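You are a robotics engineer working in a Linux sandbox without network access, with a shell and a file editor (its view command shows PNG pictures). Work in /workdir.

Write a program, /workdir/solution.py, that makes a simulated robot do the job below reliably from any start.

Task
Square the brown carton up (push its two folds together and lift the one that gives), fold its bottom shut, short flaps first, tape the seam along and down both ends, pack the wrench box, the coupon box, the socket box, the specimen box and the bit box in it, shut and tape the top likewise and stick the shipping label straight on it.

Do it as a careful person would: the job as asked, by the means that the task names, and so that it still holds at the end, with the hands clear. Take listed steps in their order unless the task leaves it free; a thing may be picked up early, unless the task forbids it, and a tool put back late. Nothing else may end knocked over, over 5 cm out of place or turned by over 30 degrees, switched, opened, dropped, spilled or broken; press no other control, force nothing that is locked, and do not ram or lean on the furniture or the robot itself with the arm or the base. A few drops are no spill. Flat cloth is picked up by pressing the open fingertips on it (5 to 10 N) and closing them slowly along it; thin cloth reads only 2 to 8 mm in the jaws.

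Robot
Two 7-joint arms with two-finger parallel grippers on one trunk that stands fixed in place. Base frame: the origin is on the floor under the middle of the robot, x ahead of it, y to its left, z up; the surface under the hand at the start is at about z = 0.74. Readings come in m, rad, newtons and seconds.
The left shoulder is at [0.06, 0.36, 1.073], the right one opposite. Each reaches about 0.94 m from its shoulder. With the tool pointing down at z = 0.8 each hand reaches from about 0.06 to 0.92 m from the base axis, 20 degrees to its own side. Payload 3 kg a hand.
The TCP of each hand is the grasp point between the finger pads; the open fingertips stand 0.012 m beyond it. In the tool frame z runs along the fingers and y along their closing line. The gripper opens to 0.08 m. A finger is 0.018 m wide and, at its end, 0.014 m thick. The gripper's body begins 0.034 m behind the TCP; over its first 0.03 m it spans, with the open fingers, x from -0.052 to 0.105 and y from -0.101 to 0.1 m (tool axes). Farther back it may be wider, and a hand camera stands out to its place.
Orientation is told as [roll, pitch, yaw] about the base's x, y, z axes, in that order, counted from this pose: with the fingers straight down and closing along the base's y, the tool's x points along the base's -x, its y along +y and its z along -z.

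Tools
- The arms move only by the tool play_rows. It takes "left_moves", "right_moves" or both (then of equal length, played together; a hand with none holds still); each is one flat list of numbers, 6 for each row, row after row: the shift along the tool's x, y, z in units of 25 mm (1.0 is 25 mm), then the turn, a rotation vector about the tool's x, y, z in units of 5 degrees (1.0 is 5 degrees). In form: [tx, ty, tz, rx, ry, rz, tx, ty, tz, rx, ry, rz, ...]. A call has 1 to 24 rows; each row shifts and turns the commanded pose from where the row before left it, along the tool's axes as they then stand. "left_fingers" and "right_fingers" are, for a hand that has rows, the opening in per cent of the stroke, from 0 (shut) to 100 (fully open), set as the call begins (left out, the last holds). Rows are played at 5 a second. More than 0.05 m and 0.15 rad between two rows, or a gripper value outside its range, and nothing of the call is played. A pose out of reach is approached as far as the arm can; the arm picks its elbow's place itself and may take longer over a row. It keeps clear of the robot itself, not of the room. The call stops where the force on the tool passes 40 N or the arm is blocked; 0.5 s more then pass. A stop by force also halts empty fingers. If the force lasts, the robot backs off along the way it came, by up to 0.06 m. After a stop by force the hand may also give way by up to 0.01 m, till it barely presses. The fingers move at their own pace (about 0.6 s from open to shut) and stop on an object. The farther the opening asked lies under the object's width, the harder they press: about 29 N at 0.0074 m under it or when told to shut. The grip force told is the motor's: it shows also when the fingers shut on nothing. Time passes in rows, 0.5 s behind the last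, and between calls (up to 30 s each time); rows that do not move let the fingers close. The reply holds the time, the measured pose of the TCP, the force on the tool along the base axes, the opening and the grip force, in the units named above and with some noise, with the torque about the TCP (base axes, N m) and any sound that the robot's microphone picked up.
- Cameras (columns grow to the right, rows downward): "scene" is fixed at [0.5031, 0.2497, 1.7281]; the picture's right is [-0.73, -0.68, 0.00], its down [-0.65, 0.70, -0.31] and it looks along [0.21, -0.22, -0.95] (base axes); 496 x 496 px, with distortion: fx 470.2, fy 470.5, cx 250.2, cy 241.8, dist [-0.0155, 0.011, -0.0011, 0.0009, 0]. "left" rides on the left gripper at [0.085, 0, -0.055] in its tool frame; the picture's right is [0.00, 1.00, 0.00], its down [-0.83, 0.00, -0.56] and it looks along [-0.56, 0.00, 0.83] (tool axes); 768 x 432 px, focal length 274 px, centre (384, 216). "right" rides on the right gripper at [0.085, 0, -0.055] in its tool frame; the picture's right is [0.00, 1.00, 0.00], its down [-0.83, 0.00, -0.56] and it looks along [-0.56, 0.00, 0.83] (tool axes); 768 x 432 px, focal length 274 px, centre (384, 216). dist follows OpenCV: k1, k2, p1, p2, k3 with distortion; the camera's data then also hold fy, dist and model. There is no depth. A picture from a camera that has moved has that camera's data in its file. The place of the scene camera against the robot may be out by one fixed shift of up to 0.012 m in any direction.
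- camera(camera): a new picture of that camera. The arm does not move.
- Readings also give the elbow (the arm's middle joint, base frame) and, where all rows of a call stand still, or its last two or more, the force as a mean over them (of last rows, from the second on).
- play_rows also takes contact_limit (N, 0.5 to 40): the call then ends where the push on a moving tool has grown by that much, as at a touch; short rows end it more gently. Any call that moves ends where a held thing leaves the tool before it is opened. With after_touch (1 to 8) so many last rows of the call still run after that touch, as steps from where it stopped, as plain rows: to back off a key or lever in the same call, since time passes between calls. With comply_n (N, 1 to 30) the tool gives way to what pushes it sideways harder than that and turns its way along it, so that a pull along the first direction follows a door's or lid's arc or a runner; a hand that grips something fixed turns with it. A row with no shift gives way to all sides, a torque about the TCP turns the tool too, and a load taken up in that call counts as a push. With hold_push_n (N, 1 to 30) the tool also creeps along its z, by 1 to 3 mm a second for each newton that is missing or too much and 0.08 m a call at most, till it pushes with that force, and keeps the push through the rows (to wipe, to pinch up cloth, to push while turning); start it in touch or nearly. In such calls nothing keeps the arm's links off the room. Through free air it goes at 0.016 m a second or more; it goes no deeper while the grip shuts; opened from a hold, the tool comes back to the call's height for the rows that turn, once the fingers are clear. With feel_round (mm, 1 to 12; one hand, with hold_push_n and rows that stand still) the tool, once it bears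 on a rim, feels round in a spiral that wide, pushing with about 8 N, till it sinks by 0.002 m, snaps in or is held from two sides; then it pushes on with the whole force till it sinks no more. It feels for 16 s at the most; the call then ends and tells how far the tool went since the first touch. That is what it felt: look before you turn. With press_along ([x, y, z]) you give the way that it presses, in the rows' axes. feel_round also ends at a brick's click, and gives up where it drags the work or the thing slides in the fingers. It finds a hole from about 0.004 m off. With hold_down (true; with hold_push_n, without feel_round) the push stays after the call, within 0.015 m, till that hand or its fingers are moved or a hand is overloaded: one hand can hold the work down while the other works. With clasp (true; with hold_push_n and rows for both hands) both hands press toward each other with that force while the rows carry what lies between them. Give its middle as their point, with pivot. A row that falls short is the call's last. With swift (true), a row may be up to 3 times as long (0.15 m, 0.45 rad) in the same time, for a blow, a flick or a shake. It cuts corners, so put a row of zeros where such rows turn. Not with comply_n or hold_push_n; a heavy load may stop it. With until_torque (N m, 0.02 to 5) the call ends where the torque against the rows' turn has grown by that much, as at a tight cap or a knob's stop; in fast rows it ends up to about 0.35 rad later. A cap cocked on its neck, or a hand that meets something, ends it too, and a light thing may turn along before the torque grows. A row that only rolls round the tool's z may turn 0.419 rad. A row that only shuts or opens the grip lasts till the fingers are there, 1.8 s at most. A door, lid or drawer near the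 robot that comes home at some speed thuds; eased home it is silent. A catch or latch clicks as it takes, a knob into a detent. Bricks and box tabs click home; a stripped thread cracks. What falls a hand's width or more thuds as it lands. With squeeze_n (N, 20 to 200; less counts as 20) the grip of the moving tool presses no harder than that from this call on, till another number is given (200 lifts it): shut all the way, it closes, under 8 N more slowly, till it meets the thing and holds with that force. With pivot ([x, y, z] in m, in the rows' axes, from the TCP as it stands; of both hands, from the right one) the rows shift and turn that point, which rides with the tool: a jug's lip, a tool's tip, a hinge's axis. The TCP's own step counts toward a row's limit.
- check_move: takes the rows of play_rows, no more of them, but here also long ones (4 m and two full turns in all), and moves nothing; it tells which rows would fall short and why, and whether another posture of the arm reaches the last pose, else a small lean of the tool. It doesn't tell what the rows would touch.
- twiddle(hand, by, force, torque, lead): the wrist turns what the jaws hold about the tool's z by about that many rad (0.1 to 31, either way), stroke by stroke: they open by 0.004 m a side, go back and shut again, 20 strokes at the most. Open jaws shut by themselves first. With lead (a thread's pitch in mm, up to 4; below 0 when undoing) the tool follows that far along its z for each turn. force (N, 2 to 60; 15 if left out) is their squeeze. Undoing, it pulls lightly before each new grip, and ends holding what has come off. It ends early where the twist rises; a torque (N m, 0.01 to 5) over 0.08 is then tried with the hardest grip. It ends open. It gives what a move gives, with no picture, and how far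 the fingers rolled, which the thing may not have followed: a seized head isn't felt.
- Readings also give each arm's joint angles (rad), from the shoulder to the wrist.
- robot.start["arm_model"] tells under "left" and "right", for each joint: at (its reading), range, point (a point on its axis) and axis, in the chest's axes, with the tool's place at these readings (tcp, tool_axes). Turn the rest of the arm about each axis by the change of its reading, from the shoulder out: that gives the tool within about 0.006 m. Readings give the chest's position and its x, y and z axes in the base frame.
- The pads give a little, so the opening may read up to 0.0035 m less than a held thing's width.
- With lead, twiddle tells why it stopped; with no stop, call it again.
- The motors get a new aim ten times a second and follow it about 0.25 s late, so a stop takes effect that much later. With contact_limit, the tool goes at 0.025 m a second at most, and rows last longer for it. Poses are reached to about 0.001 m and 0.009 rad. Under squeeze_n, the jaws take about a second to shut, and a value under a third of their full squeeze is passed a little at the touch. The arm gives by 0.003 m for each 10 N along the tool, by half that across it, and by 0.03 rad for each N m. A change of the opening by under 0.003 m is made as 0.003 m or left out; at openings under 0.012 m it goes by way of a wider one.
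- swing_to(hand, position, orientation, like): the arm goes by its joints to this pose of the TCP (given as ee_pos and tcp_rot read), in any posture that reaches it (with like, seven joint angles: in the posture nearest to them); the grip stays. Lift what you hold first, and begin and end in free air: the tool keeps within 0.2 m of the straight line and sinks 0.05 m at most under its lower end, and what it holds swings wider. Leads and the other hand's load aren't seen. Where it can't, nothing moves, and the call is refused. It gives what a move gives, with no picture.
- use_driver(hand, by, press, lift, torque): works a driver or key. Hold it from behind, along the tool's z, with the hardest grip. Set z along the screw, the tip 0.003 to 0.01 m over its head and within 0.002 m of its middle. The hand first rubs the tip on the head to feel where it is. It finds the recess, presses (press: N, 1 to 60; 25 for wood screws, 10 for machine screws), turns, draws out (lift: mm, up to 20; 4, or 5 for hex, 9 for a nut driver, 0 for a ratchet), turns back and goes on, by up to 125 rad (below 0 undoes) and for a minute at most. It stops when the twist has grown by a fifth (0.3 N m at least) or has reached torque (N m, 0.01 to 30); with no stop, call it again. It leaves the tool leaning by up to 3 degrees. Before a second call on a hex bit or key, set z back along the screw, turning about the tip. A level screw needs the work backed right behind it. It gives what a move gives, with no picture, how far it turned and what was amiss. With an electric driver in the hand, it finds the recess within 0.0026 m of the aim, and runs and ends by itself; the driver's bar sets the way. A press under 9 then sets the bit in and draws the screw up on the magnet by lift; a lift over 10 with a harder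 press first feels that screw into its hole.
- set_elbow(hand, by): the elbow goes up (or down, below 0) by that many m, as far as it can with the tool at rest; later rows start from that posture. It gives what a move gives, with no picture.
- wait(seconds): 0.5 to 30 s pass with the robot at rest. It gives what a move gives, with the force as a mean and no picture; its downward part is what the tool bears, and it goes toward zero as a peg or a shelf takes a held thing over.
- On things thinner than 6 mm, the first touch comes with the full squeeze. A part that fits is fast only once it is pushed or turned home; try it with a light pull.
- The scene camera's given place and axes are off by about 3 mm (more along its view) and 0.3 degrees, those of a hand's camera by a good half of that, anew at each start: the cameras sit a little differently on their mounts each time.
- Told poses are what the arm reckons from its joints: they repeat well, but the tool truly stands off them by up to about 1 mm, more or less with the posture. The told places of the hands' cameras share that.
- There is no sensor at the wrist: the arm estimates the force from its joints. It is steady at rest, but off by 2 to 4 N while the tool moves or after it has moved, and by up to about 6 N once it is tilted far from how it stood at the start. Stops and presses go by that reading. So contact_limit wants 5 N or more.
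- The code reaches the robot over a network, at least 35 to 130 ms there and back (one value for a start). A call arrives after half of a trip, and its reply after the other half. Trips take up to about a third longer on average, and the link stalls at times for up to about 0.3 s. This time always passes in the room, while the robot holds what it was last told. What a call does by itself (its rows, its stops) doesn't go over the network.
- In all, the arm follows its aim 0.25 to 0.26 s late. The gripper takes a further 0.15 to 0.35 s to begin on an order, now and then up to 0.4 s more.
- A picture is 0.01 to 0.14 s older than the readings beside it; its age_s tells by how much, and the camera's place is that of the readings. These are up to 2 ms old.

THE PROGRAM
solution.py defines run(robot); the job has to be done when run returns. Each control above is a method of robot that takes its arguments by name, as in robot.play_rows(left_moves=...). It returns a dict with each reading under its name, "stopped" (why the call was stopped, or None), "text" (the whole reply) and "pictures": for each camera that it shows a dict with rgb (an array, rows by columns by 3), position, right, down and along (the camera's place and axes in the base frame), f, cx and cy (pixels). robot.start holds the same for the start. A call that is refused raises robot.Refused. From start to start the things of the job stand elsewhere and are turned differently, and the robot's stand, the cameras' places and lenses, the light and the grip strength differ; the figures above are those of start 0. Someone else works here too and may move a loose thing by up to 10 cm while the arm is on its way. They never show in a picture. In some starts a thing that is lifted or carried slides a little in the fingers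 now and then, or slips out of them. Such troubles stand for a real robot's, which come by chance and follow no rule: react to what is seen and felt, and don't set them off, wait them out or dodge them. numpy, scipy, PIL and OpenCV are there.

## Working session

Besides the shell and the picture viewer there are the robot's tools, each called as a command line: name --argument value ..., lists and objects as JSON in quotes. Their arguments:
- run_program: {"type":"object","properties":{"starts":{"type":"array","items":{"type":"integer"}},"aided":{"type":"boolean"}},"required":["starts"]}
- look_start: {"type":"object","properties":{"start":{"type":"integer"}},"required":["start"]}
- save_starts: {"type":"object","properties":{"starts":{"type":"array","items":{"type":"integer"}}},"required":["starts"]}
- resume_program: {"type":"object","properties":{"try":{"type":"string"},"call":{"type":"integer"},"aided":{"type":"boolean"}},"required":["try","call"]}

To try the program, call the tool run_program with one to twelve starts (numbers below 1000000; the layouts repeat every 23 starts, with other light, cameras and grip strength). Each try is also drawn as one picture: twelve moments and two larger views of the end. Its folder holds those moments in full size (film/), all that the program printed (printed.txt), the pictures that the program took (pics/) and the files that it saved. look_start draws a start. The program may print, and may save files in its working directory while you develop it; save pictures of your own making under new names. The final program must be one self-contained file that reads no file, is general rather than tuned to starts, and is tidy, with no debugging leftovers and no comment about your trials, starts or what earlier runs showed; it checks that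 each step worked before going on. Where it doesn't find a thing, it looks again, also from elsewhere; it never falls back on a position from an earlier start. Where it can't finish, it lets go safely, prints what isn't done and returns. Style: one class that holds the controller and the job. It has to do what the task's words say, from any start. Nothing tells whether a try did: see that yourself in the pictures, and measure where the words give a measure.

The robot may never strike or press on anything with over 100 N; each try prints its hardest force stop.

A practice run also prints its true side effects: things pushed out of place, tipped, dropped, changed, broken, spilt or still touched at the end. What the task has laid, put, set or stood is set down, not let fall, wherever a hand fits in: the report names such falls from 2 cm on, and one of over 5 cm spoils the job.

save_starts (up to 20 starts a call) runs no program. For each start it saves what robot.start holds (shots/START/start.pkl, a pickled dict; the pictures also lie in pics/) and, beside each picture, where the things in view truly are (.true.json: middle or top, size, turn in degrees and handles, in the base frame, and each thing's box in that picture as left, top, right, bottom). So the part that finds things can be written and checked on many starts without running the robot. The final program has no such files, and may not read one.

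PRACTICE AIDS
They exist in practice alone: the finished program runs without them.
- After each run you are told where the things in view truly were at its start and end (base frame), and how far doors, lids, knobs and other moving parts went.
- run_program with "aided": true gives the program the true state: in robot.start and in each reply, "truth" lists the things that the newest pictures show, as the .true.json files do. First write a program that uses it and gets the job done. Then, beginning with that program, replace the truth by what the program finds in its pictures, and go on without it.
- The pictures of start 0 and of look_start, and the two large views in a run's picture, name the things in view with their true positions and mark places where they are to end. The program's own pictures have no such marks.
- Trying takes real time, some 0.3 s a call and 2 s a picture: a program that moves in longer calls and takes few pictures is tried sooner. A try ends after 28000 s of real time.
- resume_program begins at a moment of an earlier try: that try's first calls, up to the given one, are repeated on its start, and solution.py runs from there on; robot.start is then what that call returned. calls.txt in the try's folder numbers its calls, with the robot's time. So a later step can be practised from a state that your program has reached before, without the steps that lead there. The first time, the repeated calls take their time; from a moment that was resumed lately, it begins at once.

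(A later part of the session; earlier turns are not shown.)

run_program --starts '[127,128,129,130,131,132,133,134,135,136,137,138]'

```text
start 127: the program ran to its end; ended at 900 s after 408 calls; force stops 0; side effects: none; picture: runs/102_start127/film.png
truly, at the start (base frame, m): brown carton middle [0.72, -0.01, 0.742], turned -90.0 degrees; wrench box middle [0.755, 0.295, 0.751], turned 1.0 degrees; brown carton inside top [0.678, -0.01, 0.818], turned -90.0 degrees; coupon box middle [0.71, 0.195, 0.752], turned -92.0 degrees; socket box middle [0.625, 0.195, 0.756], turned -87.0 degrees; specimen box middle [0.79, 0.195, 0.755], turned -86.0 degrees; bit box middle [0.87, 0.195, 0.754], turned -93.0 degrees; shipping label middle [0.893, -0.345, 0.815], turned -90.0 degrees; brown carton back bottom flap middle [0.634, -0.16, 0.751], turned to 0.0 degrees (shut 90.0, open 0.0); brown carton back wall middle [0.72, -0.16, 0.751], turned to 178.0 degrees (shut 90.0, open 0.0); brown carton front bottom flap middle [0.634, -0.01, 0.742], turned to 0.0 degrees (shut 90.0, open 0.0); brown carton left bottom flap middle [0.638, 0.02, 0.748], turned to 0.0 degrees (shut 90.0, open 0.0); brown carton back top flap middle [0.806, -0.16, 0.751], turned to 0.0 degrees (shut 90.0, open 0.0); brown carton left wall middle [0.72, 0.02, 0.748], turned to 2.0 degrees (shut 90.0, open 0.0); brown carton front top flap middle [0.806, -0.01, 0.742], turned to 0.0 degrees (shut 90.0, open 0.0); brown carton left top flap middle [0.802, 0.02, 0.748], turned to 0.0 degrees (shut 90.0, open 0.0)
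truly, at the end (base frame, m): brown carton middle [0.666, 0.012, 0.79], turned 3.0 degrees; shipping label middle [0.669, -0.024, 0.84], turned -87.0 degrees; brown carton back top flap middle [0.676, -0.103, 0.838], turned to 89.9 degrees (shut 90.0, open 0.0); brown carton front top flap middle [0.667, -0.026, 0.838], turned to 90.0 degrees (shut 90.0, open 0.0); brown carton back wall middle [0.678, -0.141, 0.79], turned to 92.1 degrees (shut 90.0, open 0.0); brown carton left top flap middle [0.603, -0.066, 0.834], turned to 89.7 degrees (shut 90.0, open 0.0); brown carton right top flap middle [0.74, -0.063, 0.834], turned to 89.7 degrees (shut 90.0, open 0.0); brown carton left wall middle [0.565, -0.069, 0.79], turned to 87.9 degrees (shut 90.0, open 0.0); brown carton right wall middle [0.778, -0.06, 0.79], turned to 87.9 degrees (shut 90.0, open 0.0); red tape gun middle [0.753, -0.483, 0.769], turned 11.0 degrees; label feeder middle [0.926, -0.345, 0.777], turned -90.0 degrees
truly, parts that move: brown carton back bottom flap turns from 90 (shut) to 0 (open) degrees: 0 at the start, -2.1 to 90.4 on the way, 90 at the end; brown carton back wall turns from 90 (shut) to 0 (open) degrees: 178 at the start, 45 to 178 on the way, 92.1 at the end; brown carton front bottom flap turns from 90 (shut) to 0 (open) degrees: 0 at the start, -0.6 to 90.3 on the way, 90 at the end; brown carton left bottom flap turns from 90 (shut) to 0 (open) degrees: 0 at the start, 0 to 150.4 on the way, 89.7 at the end; brown carton back top flap turns from 90 (shut) to 0 (open) degrees: 0 at the start, -144.8 to 90.1 on the way, 89.9 at the end; brown carton left wall turns from 90 (shut) to 0 (open) degrees: 2 at the start, 2 to 91.3 on the way, 87.9 at the end; brown carton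 front top flap turns from 90 (shut) to 0 (open) degrees: 0 at the start, -138.7 to 90.1 on the way, 90 at the end; brown carton left top flap turns from 90 (shut) to 0 (open) degrees: 0 at the start, 0 to 112.1 on the way, 89.7 at the end
m [35 158] m [71 162] @ 89 ['start_strip:1245', 'fetch_gun:1026'] Trouble in start_strip: the gun has slid in the fingers
G28; m [33 157] m [71 159] @ 113 ['start_strip:1245', 'fetch_gun:1026'] Trouble in start_strip: the gun has slid in the fingers
G28; m [71 159] m [71 163] feel 2/5.8 feel 11/1.7 G28; wre f13 dip0 o0 y1; cou f8 dip0 o0 y88; @ 220 ['pack_box:1429', 'grip_box:1735', 'grip_box:1372'] Trouble in pack_box: the fingers missed the coupon box
cou f31 dip0 o0 y88; soc f56 dip0 o0 y94; spe f10 dip0 o0 y94; bit f38 dip6 o0 y177; 274 lower_into_carton:1411 heard: thud stopped in row 16 (left hand): the held thing left the tool; the commanded pose is now the
@ 274 ['lower_into_carton:1411', 'go:509', 'move:472'] Trouble in lower_into_carton: the move was stopped: stopped in row 16 (left hand): the held thing left the tool; the commanded pose is now the measured one
bit f82 dip0 o0 y69; m [71 160] m [71 163] feel 2/4.9 feel 5/2.0 G28; 384 take_label:1545 label NOT FOUND [12 70 1]
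388 touch:532 stopped in row 11 (right hand): the force on the tool changed by as much as was asked; the
label [37 73] [0 37] -1.1; label [31 55] [0 42] 0.0; The job is done.

start 128: the program ran to its end; ended at 746 s after 338 calls; force stops 0; side effects: none; picture: runs/102_start128/film.png
truly, at the start (base frame, m): brown carton middle [0.72, -0.01, 0.742], turned -90.0 degrees; wrench box middle [0.755, 0.295, 0.751], turned 1.0 degrees; brown carton inside top [0.678, -0.01, 0.818], turned -90.0 degrees; coupon box middle [0.71, 0.195, 0.752], turned -92.0 degrees; socket box middle [0.625, 0.195, 0.756], turned -87.0 degrees; specimen box middle [0.79, 0.195, 0.755], turned -86.0 degrees; bit box middle [0.87, 0.195, 0.754], turned -93.0 degrees; shipping label middle [0.893, -0.345, 0.815], turned -90.0 degrees; brown carton back bottom flap middle [0.634, -0.16, 0.751], turned to 0.0 degrees (shut 90.0, open 0.0); brown carton back wall middle [0.72, -0.16, 0.751], turned to 178.0 degrees (shut 90.0, open 0.0); brown carton back top flap middle [0.806, -0.16, 0.751], turned to 0.0 degrees (shut 90.0, open 0.0); brown carton front bottom flap middle [0.634, -0.01, 0.742], turned to 0.0 degrees (shut 90.0, open 0.0); brown carton left bottom flap middle [0.638, 0.02, 0.748], turned to 0.0 degrees (shut 90.0, open 0.0); brown carton left wall middle [0.72, 0.02, 0.748], turned to 2.0 degrees (shut 90.0, open 0.0); brown carton front top flap middle [0.806, -0.01, 0.742], turned to 0.0 degrees (shut 90.0, open 0.0); red tape gun middle [0.744, -0.476, 0.769], turned 10.0 degrees
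truly, at the end (base frame, m): brown carton middle [0.662, 0.018, 0.79], turned 2.0 degrees; shipping label middle [0.657, -0.018, 0.84], turned -87.0 degrees; brown carton back top flap middle [0.672, -0.097, 0.838], turned to 90.1 degrees (shut 90.0, open 0.0); brown carton front top flap middle [0.664, -0.02, 0.838], turned to 90.2 degrees (shut 90.0, open 0.0); brown carton back wall middle [0.673, -0.135, 0.79], turned to 92.0 degrees (shut 90.0, open 0.0); brown carton left top flap middle [0.599, -0.06, 0.834], turned to 89.9 degrees (shut 90.0, open 0.0); brown carton right top flap middle [0.736, -0.057, 0.834], turned to 89.9 degrees (shut 90.0, open 0.0); brown carton left wall middle [0.561, -0.063, 0.79], turned to 88.0 degrees (shut 90.0, open 0.0); brown carton right wall middle [0.775, -0.054, 0.79], turned to 88.0 degrees (shut 90.0, open 0.0); red tape gun middle [0.751, -0.48, 0.769], turned 9.0 degrees; label feeder middle [0.926, -0.345, 0.777], turned -90.0 degrees
truly, parts that move: brown carton back bottom flap turns from 90 (shut) to 0 (open) degrees: 0 at the start, -2.2 to 90.1 on the way, 90 at the end; brown carton back wall turns from 90 (shut) to 0 (open) degrees: 178 at the start, 45 to 178 on the way, 92 at the end; brown carton back top flap turns from 90 (shut) to 0 (open) degrees: 0 at the start, -144.3 to 90.3 on the way, 90.1 at the end; brown carton front bottom flap turns from 90 (shut) to 0 (open) degrees: 0 at the start, 0 to 90 on the way, 90 at the end; brown carton left bottom flap turns from 90 (shut) to 0 (open) degrees: 0 at the start, 0 to 150.9 on the way, 89.7 at the end; brown carton left wall turns from 90 (shut) to 0 (open) degrees: 2 at the start, 2 to 96.8 on the way, 88 at the end; brown carton front top flap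 turns from 90 (shut) to 0 (open) degrees: 0 at the start, -141.7 to 90.3 on the way, 90.2 at the end; brown carton left top flap turns from 90 (shut) to 0 (open) degrees: 0 at the start, 0 to 106.9 on the way, 89.9 at the end
m [69 152] m [69 154] feel 2/4.3 feel 11/1.3 G26; wre f14 dip0 o0 y1; cou f7 dip0 o0 y88; soc f55 dip0 o0 y93; spe f10 dip0 o0 y93; bit f38 dip6 o0 y178; m [69 149] m [69 151] feel 5/4.1 feel 11/1.7 G26; 314 take_label:1545 label NOT FOUND [12 76 2]
label [36 82] [-8 36] 0.4; label [23 54] [-9 45] -1.8; The job is done.

start 129: the program ran to its end; ended at 602 s after 283 calls; force stops 0; side effects: sp gun is still touched; picture: runs/102_start129/film.png
truly, at the start (base frame, m): brown carton middle [0.72, -0.01, 0.742], turned -90.0 degrees; wrench box middle [0.755, 0.295, 0.751], turned 1.0 degrees; brown carton inside top [0.678, -0.01, 0.818], turned -90.0 degrees; coupon box middle [0.71, 0.195, 0.752], turned -92.0 degrees; socket box middle [0.625, 0.195, 0.756], turned -87.0 degrees; specimen box middle [0.79, 0.195, 0.755], turned -86.0 degrees; bit box middle [0.87, 0.195, 0.754], turned -93.0 degrees; shipping label middle [0.893, -0.345, 0.815], turned -90.0 degrees; brown carton back bottom flap middle [0.634, -0.16, 0.751], turned to 0.0 degrees (shut 90.0, open 0.0); brown carton back wall middle [0.72, -0.16, 0.751], turned to 178.0 degrees (shut 90.0, open 0.0); brown carton left bottom flap middle [0.638, 0.02, 0.748], turned to 0.0 degrees (shut 90.0, open 0.0); brown carton left wall middle [0.72, 0.02, 0.748], turned to 2.0 degrees (shut 90.0, open 0.0); brown carton front bottom flap middle [0.634, -0.01, 0.742], turned to 0.0 degrees (shut 90.0, open 0.0); brown carton back top flap middle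 [0.806, -0.16, 0.751], turned to 0.0 degrees (shut 90.0, open 0.0); red tape gun middle [0.744, -0.476, 0.769], turned 10.0 degrees; brown carton left top flap middle [0.802, 0.02, 0.748], turned to 0.0 degrees (shut 90.0, open 0.0)
truly, at the end (base frame, m): brown carton middle [0.66, 0.012, 0.79], turned 4.0 degrees; wrench box middle [0.692, -0.091, 0.758], turned -175.0 degrees; coupon box middle [0.62, -0.042, 0.759], turned -175.0 degrees; socket box middle [0.717, -0.042, 0.763], turned 5.0 degrees; specimen box middle [0.656, -0.094, 0.784], turned -176.0 degrees; bit box middle [0.709, -0.047, 0.793], turned -80.0 degrees; shipping label middle [0.893, -0.345, 0.815], turned -90.0 degrees; red tape gun middle [0.827, -0.101, 1.058], turned 75.0 degrees; brown carton front top flap middle [0.662, -0.01, 0.87], turned to 34.1 degrees (shut 90.0, open 0.0); brown carton back top flap middle [0.676, -0.121, 0.871], turned to 31.3 degrees (shut 90.0, open 0.0); brown carton left top flap middle [0.6, -0.068, 0.835], turned to 88.4 degrees (shut 90.0, open 0.0); brown carton left wall middle [0.562, -0.072, 0.79], turned to 87.4 degrees (shut 90.0, open 0.0); brown carton right top flap middle [0.738, -0.062, 0.835], turned to 88.3 degrees (shut 90.0, open 0.0); brown carton back wall middle [0.677, -0.141, 0.79], turned to 92.6 degrees (shut 90.0, open 0.0); brown carton front bottom flap middle [0.663, -0.027, 0.742], turned to 90.0 degrees (shut 90.0, open 0.0); brown carton right wall middle [0.776, -0.057, 0.79], turned to 87.4 degrees (shut 90.0, open 0.0)
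truly, parts that move: brown carton back bottom flap turns from 90 (shut) to 0 (open) degrees: 0 at the start, -2.2 to 90.4 on the way, 90 at the end; brown carton back wall turns from 90 (shut) to 0 (open) degrees: 178 at the start, 45 to 178 on the way, 92.6 at the end; brown carton left bottom flap turns from 90 (shut) to 0 (open) degrees: 0 at the start, 0 to 153 on the way, 89.7 at the end; brown carton left wall turns from 90 (shut) to 0 (open) degrees: 2 at the start, 2 to 91.2 on the way, 87.4 at the end; brown carton front bottom flap turns from 90 (shut) to 0 (open) degrees: 0 at the start, 0 to 90.4 on the way, 90 at the end; brown carton back top flap turns from 90 (shut) to 0 (open) degrees: 0 at the start, -144.1 to 90 on the way, 31.3 at the end; brown carton left top flap turns from 90 (shut) to 0 (open) degrees: 0 at the start, 0 to 114.5 on the way, 88.4 at the end; brown carton front top flap turns from 90 (shut) to 0 (open) degrees: 0 at the start, -139.4 to 90 on the way, 34.1 at the end

G40; 271 leave_seam:1034 right hand out of reach, approached as far as the arm can: row 1 (row 1: joint 4 at its en
@ 271 ['lay_gun_down:1041', 'leave_seam:1034', 'go:509'] Trouble in lay_gun_down: the right hand fell short of its pose
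272 leave_seam:1034 right hand out of reach, approached as far as the arm can: row 1 (row 1: joint 4 at its en
@ 272 ['lay_gun_down:1041', 'leave_seam:1034', 'go:509'] Trouble in lay_gun_down: the right hand fell short of its pose
273 leave_seam:1034 right hand out of reach, approached as far as the arm can: row 1 (row 1: joint 4 at its en
@ 273 ['lay_gun_down:1041', 'leave_seam:1034', 'go:509'] Trouble in lay_gun_down: the right hand fell short of its pose
274 leave_seam:1034 right hand out of reach, approached as far as the arm can: row 1 (row 1: joint 4 at its en
@ 274 ['lay_gun_down:1041', 'leave_seam:1034', 'go:509'] Trouble in lay_gun_down: the right hand fell short of its pose
275 leave_seam:1034 right hand out of reach, approached as far as the arm can: row 1 (row 1: joint 4 at its en
@ 275 ['lay_gun_down:1041', 'leave_seam:1034', 'go:509'] Trouble in lay_gun_down: the right hand fell short of its pose
276 leave_seam:1034 right hand out of reach, approached as far as the arm can: row 1 (row 1: joint 4 at its en
@ 276 ['lay_gun_down:1041', 'leave_seam:1034', 'go:509'] Trouble in lay_gun_down: the right hand fell short of its pose
277 leave_seam:1034 right hand out of reach, approached as far as the arm can: row 1 (row 1: joint 4 at its en
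@ 277 ['lay_gun_down:1041', 'leave_seam:1034', 'go:509'] Trouble in lay_gun_down: the right hand fell short of its pose
278 leave_seam:1034 right hand out of reach, approached as far as the arm can: row 1 (row 1: joint 4 at its en
@ 278 ['lay_gun_down:1041', 'leave_seam:1034', 'go:509'] Trouble in lay_gun_down: the right hand fell short of its pose
279 leave_seam:1034 right hand out of reach, approached as far as the arm can: row 1 (row 1: joint 4 at its en
@ 279 ['lay_gun_down:1041', 'leave_seam:1034', 'go:509'] Trouble in lay_gun_down: the right hand fell short of its pose
280 leave_seam:1034 right hand out of reach, approached as far as the arm can: row 1 (row 1: joint 4 at its en heard: snap
@ 280 ['lay_gun_down:1041', 'leave_seam:1034', 'go:509'] Trouble in lay_gun_down: the right hand fell short of its pose
@ 280 ['put_gun_back:1733', 'put_gun_back:1189'] Trouble in put_gun_back: could not put the tape gun back
Not done: tape the top, stick the label on, put the tape gun back

start 130: the program ran to its end; ended at 718 s after 333 calls; force stops 0; side effects: none; picture: runs/102_start130/film.png
truly, at the start (base frame, m): brown carton middle [0.72, -0.01, 0.742], turned -90.0 degrees; wrench box middle [0.755, 0.295, 0.751], turned 1.0 degrees; brown carton inside top [0.678, -0.01, 0.818], turned -90.0 degrees; coupon box middle [0.71, 0.195, 0.752], turned -92.0 degrees; socket box middle [0.625, 0.195, 0.756], turned -87.0 degrees; specimen box middle [0.79, 0.195, 0.755], turned -86.0 degrees; bit box middle [0.87, 0.195, 0.754], turned -93.0 degrees; shipping label middle [0.893, -0.345, 0.815], turned -90.0 degrees; brown carton back bottom flap middle [0.634, -0.16, 0.751], turned to 0.0 degrees (shut 90.0, open 0.0); brown carton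 back wall middle [0.72, -0.16, 0.751], turned to 178.0 degrees (shut 90.0, open 0.0); brown carton back top flap middle [0.806, -0.16, 0.751], turned to 0.0 degrees (shut 90.0, open 0.0); brown carton front bottom flap middle [0.634, -0.01, 0.742], turned to 0.0 degrees (shut 90.0, open 0.0); red tape gun middle [0.744, -0.476, 0.769], turned 10.0 degrees; brown carton left bottom flap middle [0.638, 0.02, 0.748], turned to 0.0 degrees (shut 90.0, open 0.0); brown carton left wall middle [0.72, 0.02, 0.748], turned to 2.0 degrees (shut 90.0, open 0.0); label feeder middle [0.926, -0.345, 0.777], turned -90.0 degrees
truly, at the end (base frame, m): brown carton middle [0.671, 0.015, 0.79], turned 2.0 degrees; shipping label middle [0.667, -0.023, 0.84], turned -88.0 degrees; brown carton back top flap middle [0.68, -0.1, 0.838], turned to 89.8 degrees (shut 90.0, open 0.0); brown carton front top flap middle [0.673, -0.023, 0.838], turned to 90.0 degrees (shut 90.0, open 0.0); brown carton back wall middle [0.681, -0.138, 0.79], turned to 91.9 degrees (shut 90.0, open 0.0); brown carton left top flap middle [0.608, -0.063, 0.834], turned to 89.7 degrees (shut 90.0, open 0.0); brown carton right top flap middle [0.745, -0.06, 0.834], turned to 89.7 degrees (shut 90.0, open 0.0); brown carton left wall middle [0.57, -0.066, 0.79], turned to 88.1 degrees (shut 90.0, open 0.0); brown carton right wall middle [0.783, -0.058, 0.79], turned to 88.1 degrees (shut 90.0, open 0.0); red tape gun middle [0.747, -0.481, 0.769], turned 11.0 degrees; label feeder middle [0.926, -0.345, 0.777], turned -90.0 degrees
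truly, parts that move: brown carton back bottom flap turns from 90 (shut) to 0 (open) degrees: 0 at the start, -2.2 to 90.3 on the way, 90 at the end; brown carton back wall turns from 90 (shut) to 0 (open) degrees: 178 at the start, 45 to 178 on the way, 91.9 at the end; brown carton back top flap turns from 90 (shut) to 0 (open) degrees: 0 at the start, -141.9 to 90 on the way, 89.8 at the end; brown carton front bottom flap turns from 90 (shut) to 0 (open) degrees: 0 at the start, 0 to 90.3 on the way, 90 at the end; brown carton left bottom flap turns from 90 (shut) to 0 (open) degrees: 0 at the start, 0 to 149.9 on the way, 89.7 at the end; brown carton left wall turns from 90 (shut) to 0 (open) degrees: 2 at the start, 2 to 91.2 on the way, 88.1 at the end; brown carton left top flap turns from 90 (shut) to 0 (open) degrees: 0 at the start, 0 to 112.6 on the way, 89.7 at the end; brown carton front top flap turns from 90 (shut) to 0 (open) degrees: 0 at the start, -142.9 to 90 on the way, 90 at the end
m [41 165] m [41 167] feel 2/2.9 feel 5/2.1 G41; wre f14 dip0 o0 y1; cou f9 dip0 o0 y88; soc f56 dip0 o0 y93; spe f10 dip0 o0 y94; bit f38 dip6 o0 y178; m [44 170] m [44 173] feel 2/3.5 feel 5/2.7 G41; 309 take_label:1545 label NOT FOUND [12 75 1]
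313 touch:532 stopped in row 12 (right hand): the force on the tool changed by as much as was asked; the
label [36 83] [-4 37] -0.7; label [33 64] [-6 39] 0.0; The job is done.

start 131: the program ran to its end; ended at 730 s after 333 calls; force stops 0; side effects: none; picture: runs/102_start131/film.png
truly, at the start (base frame, m): brown carton middle [0.72, -0.01, 0.742], turned -90.0 degrees; wrench box middle [0.755, 0.295, 0.751], turned 1.0 degrees; brown carton inside top [0.678, -0.01, 0.818], turned -90.0 degrees; coupon box middle [0.71, 0.195, 0.752], turned -92.0 degrees; socket box middle [0.625, 0.195, 0.756], turned -87.0 degrees; specimen box middle [0.79, 0.195, 0.755], turned -86.0 degrees; bit box middle [0.87, 0.195, 0.754], turned -93.0 degrees; shipping label middle [0.893, -0.345, 0.815], turned -90.0 degrees; brown carton back bottom flap middle [0.634, -0.16, 0.751], turned to 0.0 degrees (shut 90.0, open 0.0); brown carton back wall middle [0.72, -0.16, 0.751], turned to 178.0 degrees (shut 90.0, open 0.0); brown carton front bottom flap middle [0.634, -0.01, 0.742], turned to 0.0 degrees (shut 90.0, open 0.0); brown carton left bottom flap middle [0.638, 0.02, 0.748], turned to 0.0 degrees (shut 90.0, open 0.0); brown carton back top flap middle [0.806, -0.16, 0.751], turned to 0.0 degrees (shut 90.0, open 0.0); brown carton left wall middle [0.72, 0.02, 0.748], turned to 2.0 degrees (shut 90.0, open 0.0)
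truly, at the end (base frame, m): brown carton middle [0.665, 0.01, 0.79], turned 3.0 degrees; shipping label middle [0.669, -0.031, 0.84], turned -87.0 degrees; brown carton front top flap middle [0.667, -0.028, 0.838], turned to 90.2 degrees (shut 90.0, open 0.0); brown carton back top flap middle [0.677, -0.105, 0.838], turned to 90.1 degrees (shut 90.0, open 0.0); brown carton back wall middle [0.679, -0.143, 0.79], turned to 92.3 degrees (shut 90.0, open 0.0); brown carton right top flap middle [0.74, -0.064, 0.834], turned to 89.9 degrees (shut 90.0, open 0.0); brown carton left top flap middle [0.603, -0.069, 0.834], turned to 89.9 degrees (shut 90.0, open 0.0); brown carton right wall middle [0.778, -0.061, 0.79], turned to 87.7 degrees (shut 90.0, open 0.0); brown carton left wall middle [0.565, -0.072, 0.79], turned to 87.7 degrees (shut 90.0, open 0.0); red tape gun middle [0.744, -0.478, 0.769], turned 10.0 degrees; label feeder middle [0.925, -0.345, 0.777], turned -90.0 degrees
truly, parts that move: brown carton back bottom flap turns from 90 (shut) to 0 (open) degrees: 0 at the start, -2.2 to 90.4 on the way, 90 at the end; brown carton back wall turns from 90 (shut) to 0 (open) degrees: 178 at the start, 45 to 178 on the way, 92.3 at the end; brown carton front bottom flap turns from 90 (shut) to 0 (open) degrees: 0 at the start, 0 to 90.4 on the way, 90 at the end; brown carton left bottom flap turns from 90 (shut) to 0 (open) degrees: 0 at the start, 0 to 154.6 on the way, 89.7 at the end; brown carton back top flap turns from 90 (shut) to 0 (open) degrees: 0 at the start, -141.1 to 90.3 on the way, 90.1 at the end; brown carton left wall turns from 90 (shut) to 0 (open) degrees: 2 at the start, 2 to 91.2 on the way, 87.7 at the end; brown carton left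 top flap turns from 90 (shut) to 0 (open) degrees: 0 at the start, 0 to 115.5 on the way, 89.9 at the end; brown carton front top flap turns from 90 (shut) to 0 (open) degrees: 0 at the start, -144.4 to 90.3 on the way, 90.2 at the end
m [36 160] m [36 161] feel 2/1.7 feel 5/2.3 G39; wre f14 dip0 o0 y1; cou f9 dip0 o0 y88; soc f56 dip0 o0 y93; spe f10 dip0 o0 y94; bit f47 dip6 o0 y176; m [37 162] m [35 163] feel 5/3.7 feel 2/2.7 G38; 309 take_label:1545 label NOT FOUND [13 73 1]
313 touch:532 stopped in row 11 (right hand): the force on the tool changed by as much as was asked; the
label [35 81] [-4 37] -0.4; label [35 60] [-1 35] -1.1; The job is done.

start 132: the program ran to its end; ended at 735 s after 334 calls; force stops 0; side effects: none; picture: runs/102_start132/film.png
truly, at the start (base frame, m): brown carton middle [0.72, -0.01, 0.742], turned -90.0 degrees; wrench box middle [0.755, 0.295, 0.751], turned 1.0 degrees; brown carton inside top [0.678, -0.01, 0.818], turned -90.0 degrees; coupon box middle [0.71, 0.195, 0.752], turned -92.0 degrees; socket box middle [0.625, 0.195, 0.756], turned -87.0 degrees; specimen box middle [0.79, 0.195, 0.755], turned -86.0 degrees; bit box middle [0.87, 0.195, 0.754], turned -93.0 degrees; shipping label middle [0.893, -0.345, 0.815], turned -90.0 degrees; brown carton back bottom flap middle [0.634, -0.16, 0.751], turned to 0.0 degrees (shut 90.0, open 0.0); brown carton back wall middle [0.72, -0.16, 0.751], turned to 178.0 degrees (shut 90.0, open 0.0); brown carton front bottom flap middle [0.634, -0.01, 0.742], turned to 0.0 degrees (shut 90.0, open 0.0); brown carton left bottom flap middle [0.638, 0.02, 0.748], turned to 0.0 degrees (shut 90.0, open 0.0); brown carton back top flap middle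 [0.806, -0.16, 0.751], turned to 0.0 degrees (shut 90.0, open 0.0); brown carton left wall middle [0.72, 0.02, 0.748], turned to 2.0 degrees (shut 90.0, open 0.0); red tape gun middle [0.744, -0.476, 0.769], turned 10.0 degrees; brown carton front top flap middle [0.806, -0.01, 0.742], turned to 0.0 degrees (shut 90.0, open 0.0)
truly, at the end (base frame, m): brown carton middle [0.67, 0.016, 0.79], turned 1.0 degrees; shipping label middle [0.669, -0.025, 0.84], turned -90.0 degrees; brown carton back top flap middle [0.674, -0.1, 0.838], turned to 89.9 degrees (shut 90.0, open 0.0); brown carton front top flap middle [0.67, -0.022, 0.838], turned to 90.1 degrees (shut 90.0, open 0.0); brown carton back wall middle [0.674, -0.138, 0.79], turned to 91.1 degrees (shut 90.0, open 0.0); brown carton right top flap middle [0.741, -0.061, 0.834], turned to 89.7 degrees (shut 90.0, open 0.0); brown carton left top flap middle [0.603, -0.061, 0.834], turned to 89.8 degrees (shut 90.0, open 0.0); brown carton left wall middle [0.565, -0.062, 0.79], turned to 88.9 degrees (shut 90.0, open 0.0); brown carton right wall middle [0.779, -0.06, 0.79], turned to 88.9 degrees (shut 90.0, open 0.0); red tape gun middle [0.747, -0.48, 0.769], turned 10.0 degrees; label feeder middle [0.926, -0.345, 0.777], turned -90.0 degrees
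truly, parts that move: brown carton back bottom flap turns from 90 (shut) to 0 (open) degrees: 0 at the start, -2.2 to 90.4 on the way, 90 at the end; brown carton back wall turns from 90 (shut) to 0 (open) degrees: 178 at the start, 45 to 178 on the way, 91.1 at the end; brown carton front bottom flap turns from 90 (shut) to 0 (open) degrees: 0 at the start, 0 to 90.5 on the way, 90 at the end; brown carton left bottom flap turns from 90 (shut) to 0 (open) degrees: 0 at the start, 0 to 153.8 on the way, 89.7 at the end; brown carton back top flap turns from 90 (shut) to 0 (open) degrees: 0 at the start, -141.5 to 90.2 on the way, 89.9 at the end; brown carton left wall turns from 90 (shut) to 0 (open) degrees: 2 at the start, 2 to 91.3 on the way, 88.9 at the end; brown carton front top flap turns from 90 (shut) to 0 (open) degrees: 0 at the start, -143.7 to 90.2 on the way, 90.1 at the end; brown carton left top flap turns from 90 (shut) to 0 (open) degrees: 0 at the start, 0 to 114 on the way, 89.8 at the end
m [44 168] m [42 168] feel 2/2.4 feel 5/2.1 G29; wre f14 dip0 o0 y1; cou f9 dip0 o0 y88; soc f51 dip0 o0 y93; spe f10 dip0 o0 y94; bit f38 dip6 o0 y177; m [40 165] m [40 168] feel 5/3.7 feel 5/2.4 G29; 310 take_label:1545 label NOT FOUND [19 17 36]
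314 touch:532 stopped in row 12 (right hand): the force on the tool changed by as much as was asked; the
label [36 90] [-2 37] 0.4; label [36 56] [-3 36] -0.4; The job is done.

start 133: the program ran to its end; ended at 770 s after 349 calls; force stops 0; side effects: none; picture: runs/102_start133/film.png
truly, at the start (base frame, m): brown carton middle [0.72, -0.01, 0.742], turned -90.0 degrees; wrench box middle [0.755, 0.295, 0.751], turned 1.0 degrees; brown carton inside top [0.678, -0.01, 0.818], turned -90.0 degrees; coupon box middle [0.71, 0.195, 0.752], turned -92.0 degrees; socket box middle [0.625, 0.195, 0.756], turned -87.0 degrees; specimen box middle [0.79, 0.195, 0.755], turned -86.0 degrees; bit box middle [0.87, 0.195, 0.754], turned -93.0 degrees; shipping label middle [0.893, -0.345, 0.815], turned -90.0 degrees; brown carton back bottom flap middle [0.634, -0.16, 0.751], turned to 0.0 degrees (shut 90.0, open 0.0); brown carton back wall middle [0.72, -0.16, 0.751], turned to 178.0 degrees (shut 90.0, open 0.0); brown carton front bottom flap middle [0.634, -0.01, 0.742], turned to 0.0 degrees (shut 90.0, open 0.0); brown carton back top flap middle [0.806, -0.16, 0.751], turned to 0.0 degrees (shut 90.0, open 0.0); brown carton left bottom flap middle [0.638, 0.02, 0.748], turned to 0.0 degrees (shut 90.0, open 0.0); brown carton left wall middle [0.72, 0.02, 0.748], turned to 2.0 degrees (shut 90.0, open 0.0); brown carton front top flap middle [0.806, -0.01, 0.742], turned to 0.0 degrees (shut 90.0, open 0.0); brown carton left top flap middle [0.802, 0.02, 0.748], turned to 0.0 degrees (shut 90.0, open 0.0)
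truly, at the end (base frame, m): brown carton middle [0.67, 0.015, 0.79], turned 1.0 degrees; shipping label middle [0.672, -0.023, 0.84], turned -89.0 degrees; brown carton back top flap middle [0.676, -0.1, 0.838], turned to 89.8 degrees (shut 90.0, open 0.0); brown carton front top flap middle [0.671, -0.023, 0.838], turned to 90.0 degrees (shut 90.0, open 0.0); brown carton back wall middle [0.677, -0.138, 0.79], turned to 91.2 degrees (shut 90.0, open 0.0); brown carton left top flap middle [0.605, -0.062, 0.834], turned to 89.7 degrees (shut 90.0, open 0.0); brown carton right top flap middle [0.742, -0.06, 0.834], turned to 89.7 degrees (shut 90.0, open 0.0); brown carton left wall middle [0.567, -0.064, 0.79], turned to 88.8 degrees (shut 90.0, open 0.0); brown carton right wall middle [0.781, -0.059, 0.79], turned to 88.8 degrees (shut 90.0, open 0.0); red tape gun middle [0.745, -0.476, 0.769], turned 9.0 degrees; label feeder middle [0.926, -0.345, 0.777], turned -90.0 degrees
truly, parts that move: brown carton back bottom flap turns from 90 (shut) to 0 (open) degrees: 0 at the start, -2.2 to 90.4 on the way, 90 at the end; brown carton back wall turns from 90 (shut) to 0 (open) degrees: 178 at the start, 45 to 178 on the way, 91.2 at the end; brown carton front bottom flap turns from 90 (shut) to 0 (open) degrees: 0 at the start, 0 to 90.4 on the way, 90 at the end; brown carton back top flap turns from 90 (shut) to 0 (open) degrees: 0 at the start, -141.8 to 90 on the way, 89.8 at the end; brown carton left bottom flap turns from 90 (shut) to 0 (open) degrees: 0 at the start, 0 to 152.1 on the way, 89.7 at the end; brown carton left wall turns from 90 (shut) to 0 (open) degrees: 2 at the start, 2 to 92.7 on the way, 88.8 at the end; brown carton front top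 flap turns from 90 (shut) to 0 (open) degrees: 0 at the start, -143.7 to 90 on the way, 90 at the end; brown carton left top flap turns from 90 (shut) to 0 (open) degrees: 0 at the start, 0 to 114.5 on the way, 89.7 at the end
m [35 160] m [33 160] feel 2/2.9 feel 5/2.1 G36; wre f13 dip0 o0 y1; cou f7 dip0 o0 y89; soc f53 dip0 o0 y93; spe f10 dip0 o0 y94; 197 grip_box:1373 stopped in row 4 (left hand): the held thing left the tool; the commanded pose is now the 
@ 197 ['pack_box:1429', 'grip_box:1735', 'grip_box:1373'] Trouble in pack_box: the move was stopped: stopped in row 4 (left hand): the held thing left the tool; the commanded pose is now the measured one
spe f9 dip0 o0 y93; bit f39 dip6 o0 y177; m [35 160] m [35 162] feel 2/3.1 feel 8/2.8 G36; 325 take_label:1545 label NOT FOUND [13 71 2]
329 touch:532 stopped in row 9 (right hand): the force on the tool changed by as much as was asked; the 
label [40 83] [0 39] 0.4; label [35 59] [-1 39] -0.0; The job is done.

start 134: the program ran to its end; ended at 649 s after 267 calls; force stops 0; side effects: none; picture: runs/102_start134/film.png
truly, at the start (base frame, m): brown carton middle [0.72, -0.01, 0.742], turned -90.0 degrees; wrench box middle [0.755, 0.295, 0.751], turned 1.0 degrees; brown carton inside top [0.678, -0.01, 0.818], turned -90.0 degrees; coupon box middle [0.71, 0.195, 0.752], turned -92.0 degrees; socket box middle [0.625, 0.195, 0.756], turned -87.0 degrees; specimen box middle [0.79, 0.195, 0.755], turned -86.0 degrees; bit box middle [0.87, 0.195, 0.754], turned -93.0 degrees; shipping label middle [0.893, -0.345, 0.815], turned -90.0 degrees; brown carton back bottom flap middle [0.634, -0.16, 0.751], turned to 0.0 degrees (shut 90.0, open 0.0); brown carton back wall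 middle [0.72, -0.16, 0.751], turned to 178.0 degrees (shut 90.0, open 0.0); brown carton back top flap middle [0.806, -0.16, 0.751], turned to 0.0 degrees (shut 90.0, open 0.0); brown carton front bottom flap middle [0.634, -0.01, 0.742], turned to 0.0 degrees (shut 90.0, open 0.0); brown carton left bottom flap middle [0.638, 0.02, 0.748], turned to 0.0 degrees (shut 90.0, open 0.0); brown carton left wall middle [0.72, 0.02, 0.748], turned to 2.0 degrees (shut 90.0, open 0.0); brown carton front top flap middle [0.806, -0.01, 0.742], turned to 0.0 degrees (shut 90.0, open 0.0); brown carton left top flap middle [0.802, 0.02, 0.748], turned to 0.0 degrees (shut 90.0, open 0.0)
truly, at the end (base frame, m): brown carton middle [0.68, 0.013, 0.864], turned 179.0 degrees; wrench box middle [0.755, 0.295, 0.751], turned 1.0 degrees; brown carton inside top [0.679, -0.064, 0.906], turned 179.0 degrees; coupon box middle [0.71, 0.195, 0.752], turned -92.0 degrees; socket box middle [0.625, 0.195, 0.756], turned -87.0 degrees; specimen box middle [0.79, 0.195, 0.755], turned -86.0 degrees; bit box middle [0.87, 0.195, 0.754], turned -93.0 degrees; shipping label middle [0.893, -0.345, 0.815], turned -90.0 degrees; brown carton right bottom flap middle [0.607, -0.064, 0.907], turned to 91.4 degrees (shut 90.0, open 0.0); brown carton back bottom flap middle [0.672, -0.102, 0.912], turned to 90.2 degrees (shut 90.0, open 0.0); brown carton front bottom flap middle [0.68, -0.025, 0.912], turned to 90.4 degrees (shut 90.0, open 0.0); brown carton right wall middle [0.569, -0.063, 0.864], turned to 87.4 degrees (shut 90.0, open 0.0); brown carton back wall middle [0.672, -0.141, 0.864], turned to 92.6 degrees (shut 90.0, open 0.0); brown carton left bottom flap middle [0.745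, -0.063, 0.906], turned to 92.8 degrees (shut 90.0, open 0.0); brown carton right top flap middle [0.569, -0.062, 0.782], turned to -0.0 degrees (shut 90.0, open 0.0); brown carton left wall middle [0.783, -0.065, 0.864], turned to 87.4 degrees (shut 90.0, open 0.0)
truly, parts that move: brown carton back bottom flap turns from 90 (shut) to 0 (open) degrees: 0 at the start, -2.2 to 90.4 on the way, 90.2 at the end; brown carton back wall turns from 90 (shut) to 0 (open) degrees: 178 at the start, 45 to 178 on the way, 92.6 at the end; brown carton back top flap turns from 90 (shut) to 0 (open) degrees: 0 at the start, 0 to 4.9 on the way, 0.8 at the end; brown carton front bottom flap turns from 90 (shut) to 0 (open) degrees: 0 at the start, 0 to 90.4 on the way, 90.4 at the end; brown carton left bottom flap turns from 90 (shut) to 0 (open) degrees: 0 at the start, 0 to 154.4 on the way, 92.8 at the end; brown carton left wall turns from 90 (shut) to 0 (open) degrees: 2 at the start, 2 to 91.2 on the way, 87.4 at the end; brown carton front top flap turns from 90 (shut) to 0 (open) degrees: 0 at the start, 0 to 1.3 on the way, 1.3 at the end; brown carton left top flap turns from 90 (shut) to 0 (open) degrees: 0 at the start, 0 to 0 on the way, -0 at the end
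m [41 168] 86 take_gun:1013 stopped in row 9 (right hand): the held thing left the tool; the commanded pose is now the
@ 86 ['start_strip:1245', 'fetch_gun:1021', 'take_gun:1013'] Trouble in start_strip: the move was stopped: stopped in row 9 (right hand): the held thing left the tool; the commanded pose is now the measured one
G16; 95 fallen 0 [0.720 -0.504] 6 None
99 touch:532 stopped in row 15 (right hand): the force on the tool changed by as much as was asked; the
109 fallen 0 [0.653 -0.463] 7 None
m [38 170] m [39 171] 135 take_gun:1013 stopped in row 6 (right hand): the held thing left the tool; the commanded pose is now the
@ 135 ['start_strip:1245', 'fetch_gun:1021', 'take_gun:1013'] Trouble in start_strip: the move was stopped: stopped in row 6 (right hand): the held thing left the tool; the commanded pose is now the measured one
G16; 144 fallen 0 [0.772 -0.472] 10 None
m [41 171] m [42 170] m [38 252] @ 173 ['start_strip:1245', 'fetch_gun:1026'] Trouble in start_strip: the gun has slid in the fingers
G21; m [42 174] m [40 227] @ 197 ['start_strip:1245', 'fetch_gun:1026'] Trouble in start_strip: the gun has slid in the fingers
G21; m [39 170] m [39 173] feel 5/4.5 feel 11/2.2 G21; @ 264 ['tape_seam:1299'] Trouble in tape_seam: the tape does not cover the seam and both ends
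Not done: tape the bottom, turn the carton upright, pack the boxes, shut the top, tape the top, stick the label on

start 135: the program ran to its end; ended at 744 s after 336 calls; force stops 0; side effects: none; picture: runs/102_start135/film.png
truly, at the start (base frame, m): brown carton middle [0.72, -0.01, 0.742], turned -90.0 degrees; wrench box middle [0.755, 0.295, 0.751], turned 1.0 degrees; brown carton inside top [0.678, -0.01, 0.818], turned -90.0 degrees; coupon box middle [0.71, 0.195, 0.752], turned -92.0 degrees; socket box middle [0.625, 0.195, 0.756], turned -87.0 degrees; specimen box middle [0.79, 0.195, 0.755], turned -86.0 degrees; bit box middle [0.87, 0.195, 0.754], turned -93.0 degrees; shipping label middle [0.893, -0.345, 0.815], turned -90.0 degrees; brown carton back bottom flap middle [0.634, -0.16, 0.751], turned to 0.0 degrees (shut 90.0, open 0.0); brown carton back wall middle [0.72, -0.16, 0.751], turned to 178.0 degrees (shut 90.0, open 0.0); brown carton front bottom flap middle [0.634, -0.01, 0.742], turned to 0.0 degrees (shut 90.0, open 0.0); brown carton back top flap middle [0.806, -0.16, 0.751], turned to 0.0 degrees (shut 90.0, open 0.0); brown carton left bottom flap middle [0.638, 0.02, 0.748], turned to 0.0 degrees (shut 90.0, open 0.0); brown carton left wall middle [0.72, 0.02, 0.748], turned to 2.0 degrees (shut 90.0, open 0.0); red tape gun middle [0.744, -0.476, 0.769], turned 10.0 degrees; brown carton front top flap middle [0.806, -0.01, 0.742], turned to 0.0 degrees (shut 90.0, open 0.0)
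truly, at the end (base frame, m): brown carton middle [0.668, 0.01, 0.79], turned 0.0 degrees; shipping label middle [0.668, -0.028, 0.84], turned -90.0 degrees; brown carton back top flap middle [0.671, -0.105, 0.838], turned to 89.8 degrees (shut 90.0, open 0.0); brown carton front top flap middle [0.669, -0.028, 0.838], turned to 90.0 degrees (shut 90.0, open 0.0); brown carton back wall middle [0.671, -0.143, 0.79], turned to 91.0 degrees (shut 90.0, open 0.0); brown carton right top flap middle [0.739, -0.067, 0.834], turned to 89.7 degrees (shut 90.0, open 0.0); brown carton left top flap middle [0.601, -0.066, 0.834], turned to 89.7 degrees (shut 90.0, open 0.0); brown carton left wall middle [0.563, -0.067, 0.79], turned to 89.0 degrees (shut 90.0, open 0.0); brown carton right wall middle [0.777, -0.066, 0.79], turned to 89.0 degrees (shut 90.0, open 0.0); brown carton front bottom flap middle [0.669, -0.028, 0.742], turned to 90.0 degrees (shut 90.0, open 0.0); red tape gun middle [0.749, -0.478, 0.769], turned 10.0 degrees; label feeder middle [0.926, -0.345, 0.777], turned -90.0 degrees
truly, parts that move: brown carton back bottom flap turns from 90 (shut) to 0 (open) degrees: 0 at the start, -2.2 to 90.4 on the way, 90 at the end; brown carton back wall turns from 90 (shut) to 0 (open) degrees: 178 at the start, 45 to 178 on the way, 91 at the end; brown carton front bottom flap turns from 90 (shut) to 0 (open) degrees: 0 at the start, 0 to 90.4 on the way, 90 at the end; brown carton back top flap turns from 90 (shut) to 0 (open) degrees: 0 at the start, -141.3 to 90 on the way, 89.8 at the end; brown carton left bottom flap turns from 90 (shut) to 0 (open) degrees: 0 at the start, 0 to 151 on the way, 89.7 at the end; brown carton left wall turns from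 90 (shut) to 0 (open) degrees: 2 at the start, 2 to 91.4 on the way, 89 at the end; brown carton front top flap turns from 90 (shut) to 0 (open) degrees: 0 at the start, -143.5 to 90 on the way, 90 at the end; brown carton left top flap turns from 90 (shut) to 0 (open) degrees: 0 at the start, 0 to 113.1 on the way, 89.7 at the end
m [43 170] m [43 173] feel 2/4.0 feel 5/1.9 G25; wre f14 dip0 o0 y1; cou f8 dip0 o0 y88; soc f55 dip0 o0 y92; spe f10 dip0 o0 y94; bit f38 dip6 o0 y177; m [40 167] m [40 171] feel 2/2.6 feel 11/1.4 G25; 312 take_label:1545 label NOT FOUND [12 77 2]
316 touch:532 stopped in row 11 (right hand): the force on the tool changed by as much as was asked; the
label [38 80] [-0 37] -0.4; label [39 67] [-1 39] -0.0; The job is done.

start 136: the program ran to its end; ended at 723 s after 334 calls; force stops 0; side effects: none; picture: runs/102_start136/film.png
truly, at the start (base frame, m): brown carton middle [0.72, -0.01, 0.742], turned -90.0 degrees; wrench box middle [0.755, 0.295, 0.751], turned 1.0 degrees; brown carton inside top [0.678, -0.01, 0.818], turned -90.0 degrees; coupon box middle [0.71, 0.195, 0.752], turned -92.0 degrees; socket box middle [0.625, 0.195, 0.756], turned -87.0 degrees; specimen box middle [0.79, 0.195, 0.755], turned -86.0 degrees; bit box middle [0.87, 0.195, 0.754], turned -93.0 degrees; shipping label middle [0.893, -0.345, 0.815], turned -90.0 degrees; brown carton back bottom flap middle [0.634, -0.16, 0.751], turned to 0.0 degrees (shut 90.0, open 0.0); brown carton back wall middle [0.72, -0.16, 0.751], turned to 178.0 degrees (shut 90.0, open 0.0); brown carton front bottom flap middle [0.634, -0.01, 0.742], turned to 0.0 degrees (shut 90.0, open 0.0); brown carton back top flap middle [0.806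, -0.16, 0.751], turned to 0.0 degrees (shut 90.0, open 0.0); brown carton left bottom flap middle [0.638, 0.02, 0.748], turned to 0.0 degrees (shut 90.0, open 0.0); brown carton left wall middle [0.72, 0.02, 0.748], turned to 2.0 degrees (shut 90.0, open 0.0); red tape gun middle [0.744, -0.476, 0.769], turned 10.0 degrees; brown carton front top flap middle [0.806, -0.01, 0.742], turned to 0.0 degrees (shut 90.0, open 0.0)
truly, at the end (base frame, m): brown carton middle [0.667, 0.011, 0.79], turned 0.0 degrees; shipping label middle [0.673, -0.029, 0.84], turned -90.0 degrees; brown carton front top flap middle [0.668, -0.027, 0.838], turned to 90.2 degrees (shut 90.0, open 0.0); brown carton back top flap middle [0.674, -0.104, 0.838], turned to 90.1 degrees (shut 90.0, open 0.0); brown carton back wall middle [0.675, -0.142, 0.79], turned to 92.6 degrees (shut 90.0, open 0.0); brown carton right top flap middle [0.74, -0.067, 0.834], turned to 89.8 degrees (shut 90.0, open 0.0); brown carton left top flap middle [0.602, -0.064, 0.834], turned to 89.8 degrees (shut 90.0, open 0.0); brown carton right wall middle [0.778, -0.065, 0.79], turned to 87.4 degrees (shut 90.0, open 0.0); brown carton left wall middle [0.564, -0.066, 0.79], turned to 87.4 degrees (shut 90.0, open 0.0); red tape gun middle [0.746, -0.48, 0.769], turned 9.0 degrees; label feeder middle [0.926, -0.345, 0.777], turned -90.0 degrees
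truly, parts that move: brown carton back bottom flap turns from 90 (shut) to 0 (open) degrees: 0 at the start, -2.2 to 90.3 on the way, 90 at the end; brown carton back wall turns from 90 (shut) to 0 (open) degrees: 178 at the start, 45 to 178 on the way, 92.6 at the end; brown carton front bottom flap turns from 90 (shut) to 0 (open) degrees: 0 at the start, 0 to 90.3 on the way, 90 at the end; brown carton back top flap turns from 90 (shut) to 0 (open) degrees: 0 at the start, -144.1 to 90.3 on the way, 90.1 at the end; brown carton left bottom flap turns from 90 (shut) to 0 (open) degrees: 0 at the start, 0 to 150.5 on the way, 89.7 at the end; brown carton left wall turns from 90 (shut) to 0 (open) degrees: 2 at the start, 2 to 96 on the way, 87.4 at the end; brown carton front top flap turns from 90 (shut) to 0 (open) degrees: 0 at the start, -141.1 to 90.3 on the way, 90.2 at the end; brown carton left top flap turns from 90 (shut) to 0 (open) degrees: 0 at the start, 0 to 113.9 on the way, 89.8 at the end
m [34 154] m [32 155] feel 2/3.1 feel 5/2.6 G28; wre f15 dip0 o0 y1; cou f10 dip0 o0 y88; soc f58 dip0 o0 y93; spe f11 dip0 o0 y94; bit f37 dip6 o0 y177; m [32 154] m [33 158] feel 5/4.2 feel 2/1.9 G28; 310 take_label:1545 label NOT FOUND [12 65 2]
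314 touch:532 stopped in row 13 (right hand): the force on the tool changed by as much as was asked; the
label [38 87] [1 37] -0.0; label [28 50] [-1 40] 0.4; The job is done.

start 137: the program ran to its end; ended at 765 s after 361 calls; force stops 0; side effects: none; picture: runs/102_start137/film.png
truly, at the start (base frame, m): brown carton middle [0.72, -0.01, 0.742], turned -90.0 degrees; wrench box middle [0.755, 0.295, 0.751], turned 1.0 degrees; brown carton inside top [0.678, -0.01, 0.818], turned -90.0 degrees; coupon box middle [0.71, 0.195, 0.752], turned -92.0 degrees; socket box middle [0.625, 0.195, 0.756], turned -87.0 degrees; specimen box middle [0.79, 0.195, 0.755], turned -86.0 degrees; bit box middle [0.87, 0.195, 0.754], turned -93.0 degrees; shipping label middle [0.893, -0.345, 0.815], turned -90.0 degrees; brown carton back bottom flap middle [0.634, -0.16, 0.751], turned to 0.0 degrees (shut 90.0, open 0.0); brown carton back wall middle [0.72, -0.16, 0.751], turned to 178.0 degrees (shut 90.0, open 0.0); brown carton left bottom flap middle [0.638, 0.02, 0.748], turned to 0.0 degrees (shut 90.0, open 0.0); brown carton front bottom flap middle [0.634, -0.01, 0.742], turned to 0.0 degrees (shut 90.0, open 0.0); brown carton left wall middle [0.72, 0.02, 0.748], turned to 2.0 degrees (shut 90.0, open 0.0); brown carton back top flap middle [0.806, -0.16, 0.751], turned to 0.0 degrees (shut 90.0, open 0.0)
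truly, at the end (base frame, m): brown carton middle [0.669, 0.009, 0.79], turned 2.0 degrees; shipping label middle [0.671, -0.033, 0.84], turned -88.0 degrees; brown carton front top flap middle [0.671, -0.029, 0.838], turned to 89.9 degrees (shut 90.0, open 0.0); brown carton back top flap middle [0.678, -0.106, 0.838], turned to 89.7 degrees (shut 90.0, open 0.0); brown carton back wall middle [0.679, -0.145, 0.79], turned to 91.8 degrees (shut 90.0, open 0.0); brown carton right top flap middle [0.743, -0.066, 0.834], turned to 89.7 degrees (shut 90.0, open 0.0); brown carton left top flap middle [0.606, -0.069, 0.834], turned to 89.7 degrees (shut 90.0, open 0.0); brown carton right wall middle [0.781, -0.064, 0.79], turned to 88.2 degrees (shut 90.0, open 0.0); brown carton left wall middle [0.567, -0.072, 0.79], turned to 88.2 degrees (shut 90.0, open 0.0); red tape gun middle [0.745, -0.478, 0.769], turned 10.0 degrees; label feeder middle [0.926, -0.345, 0.777], turned -90.0 degrees
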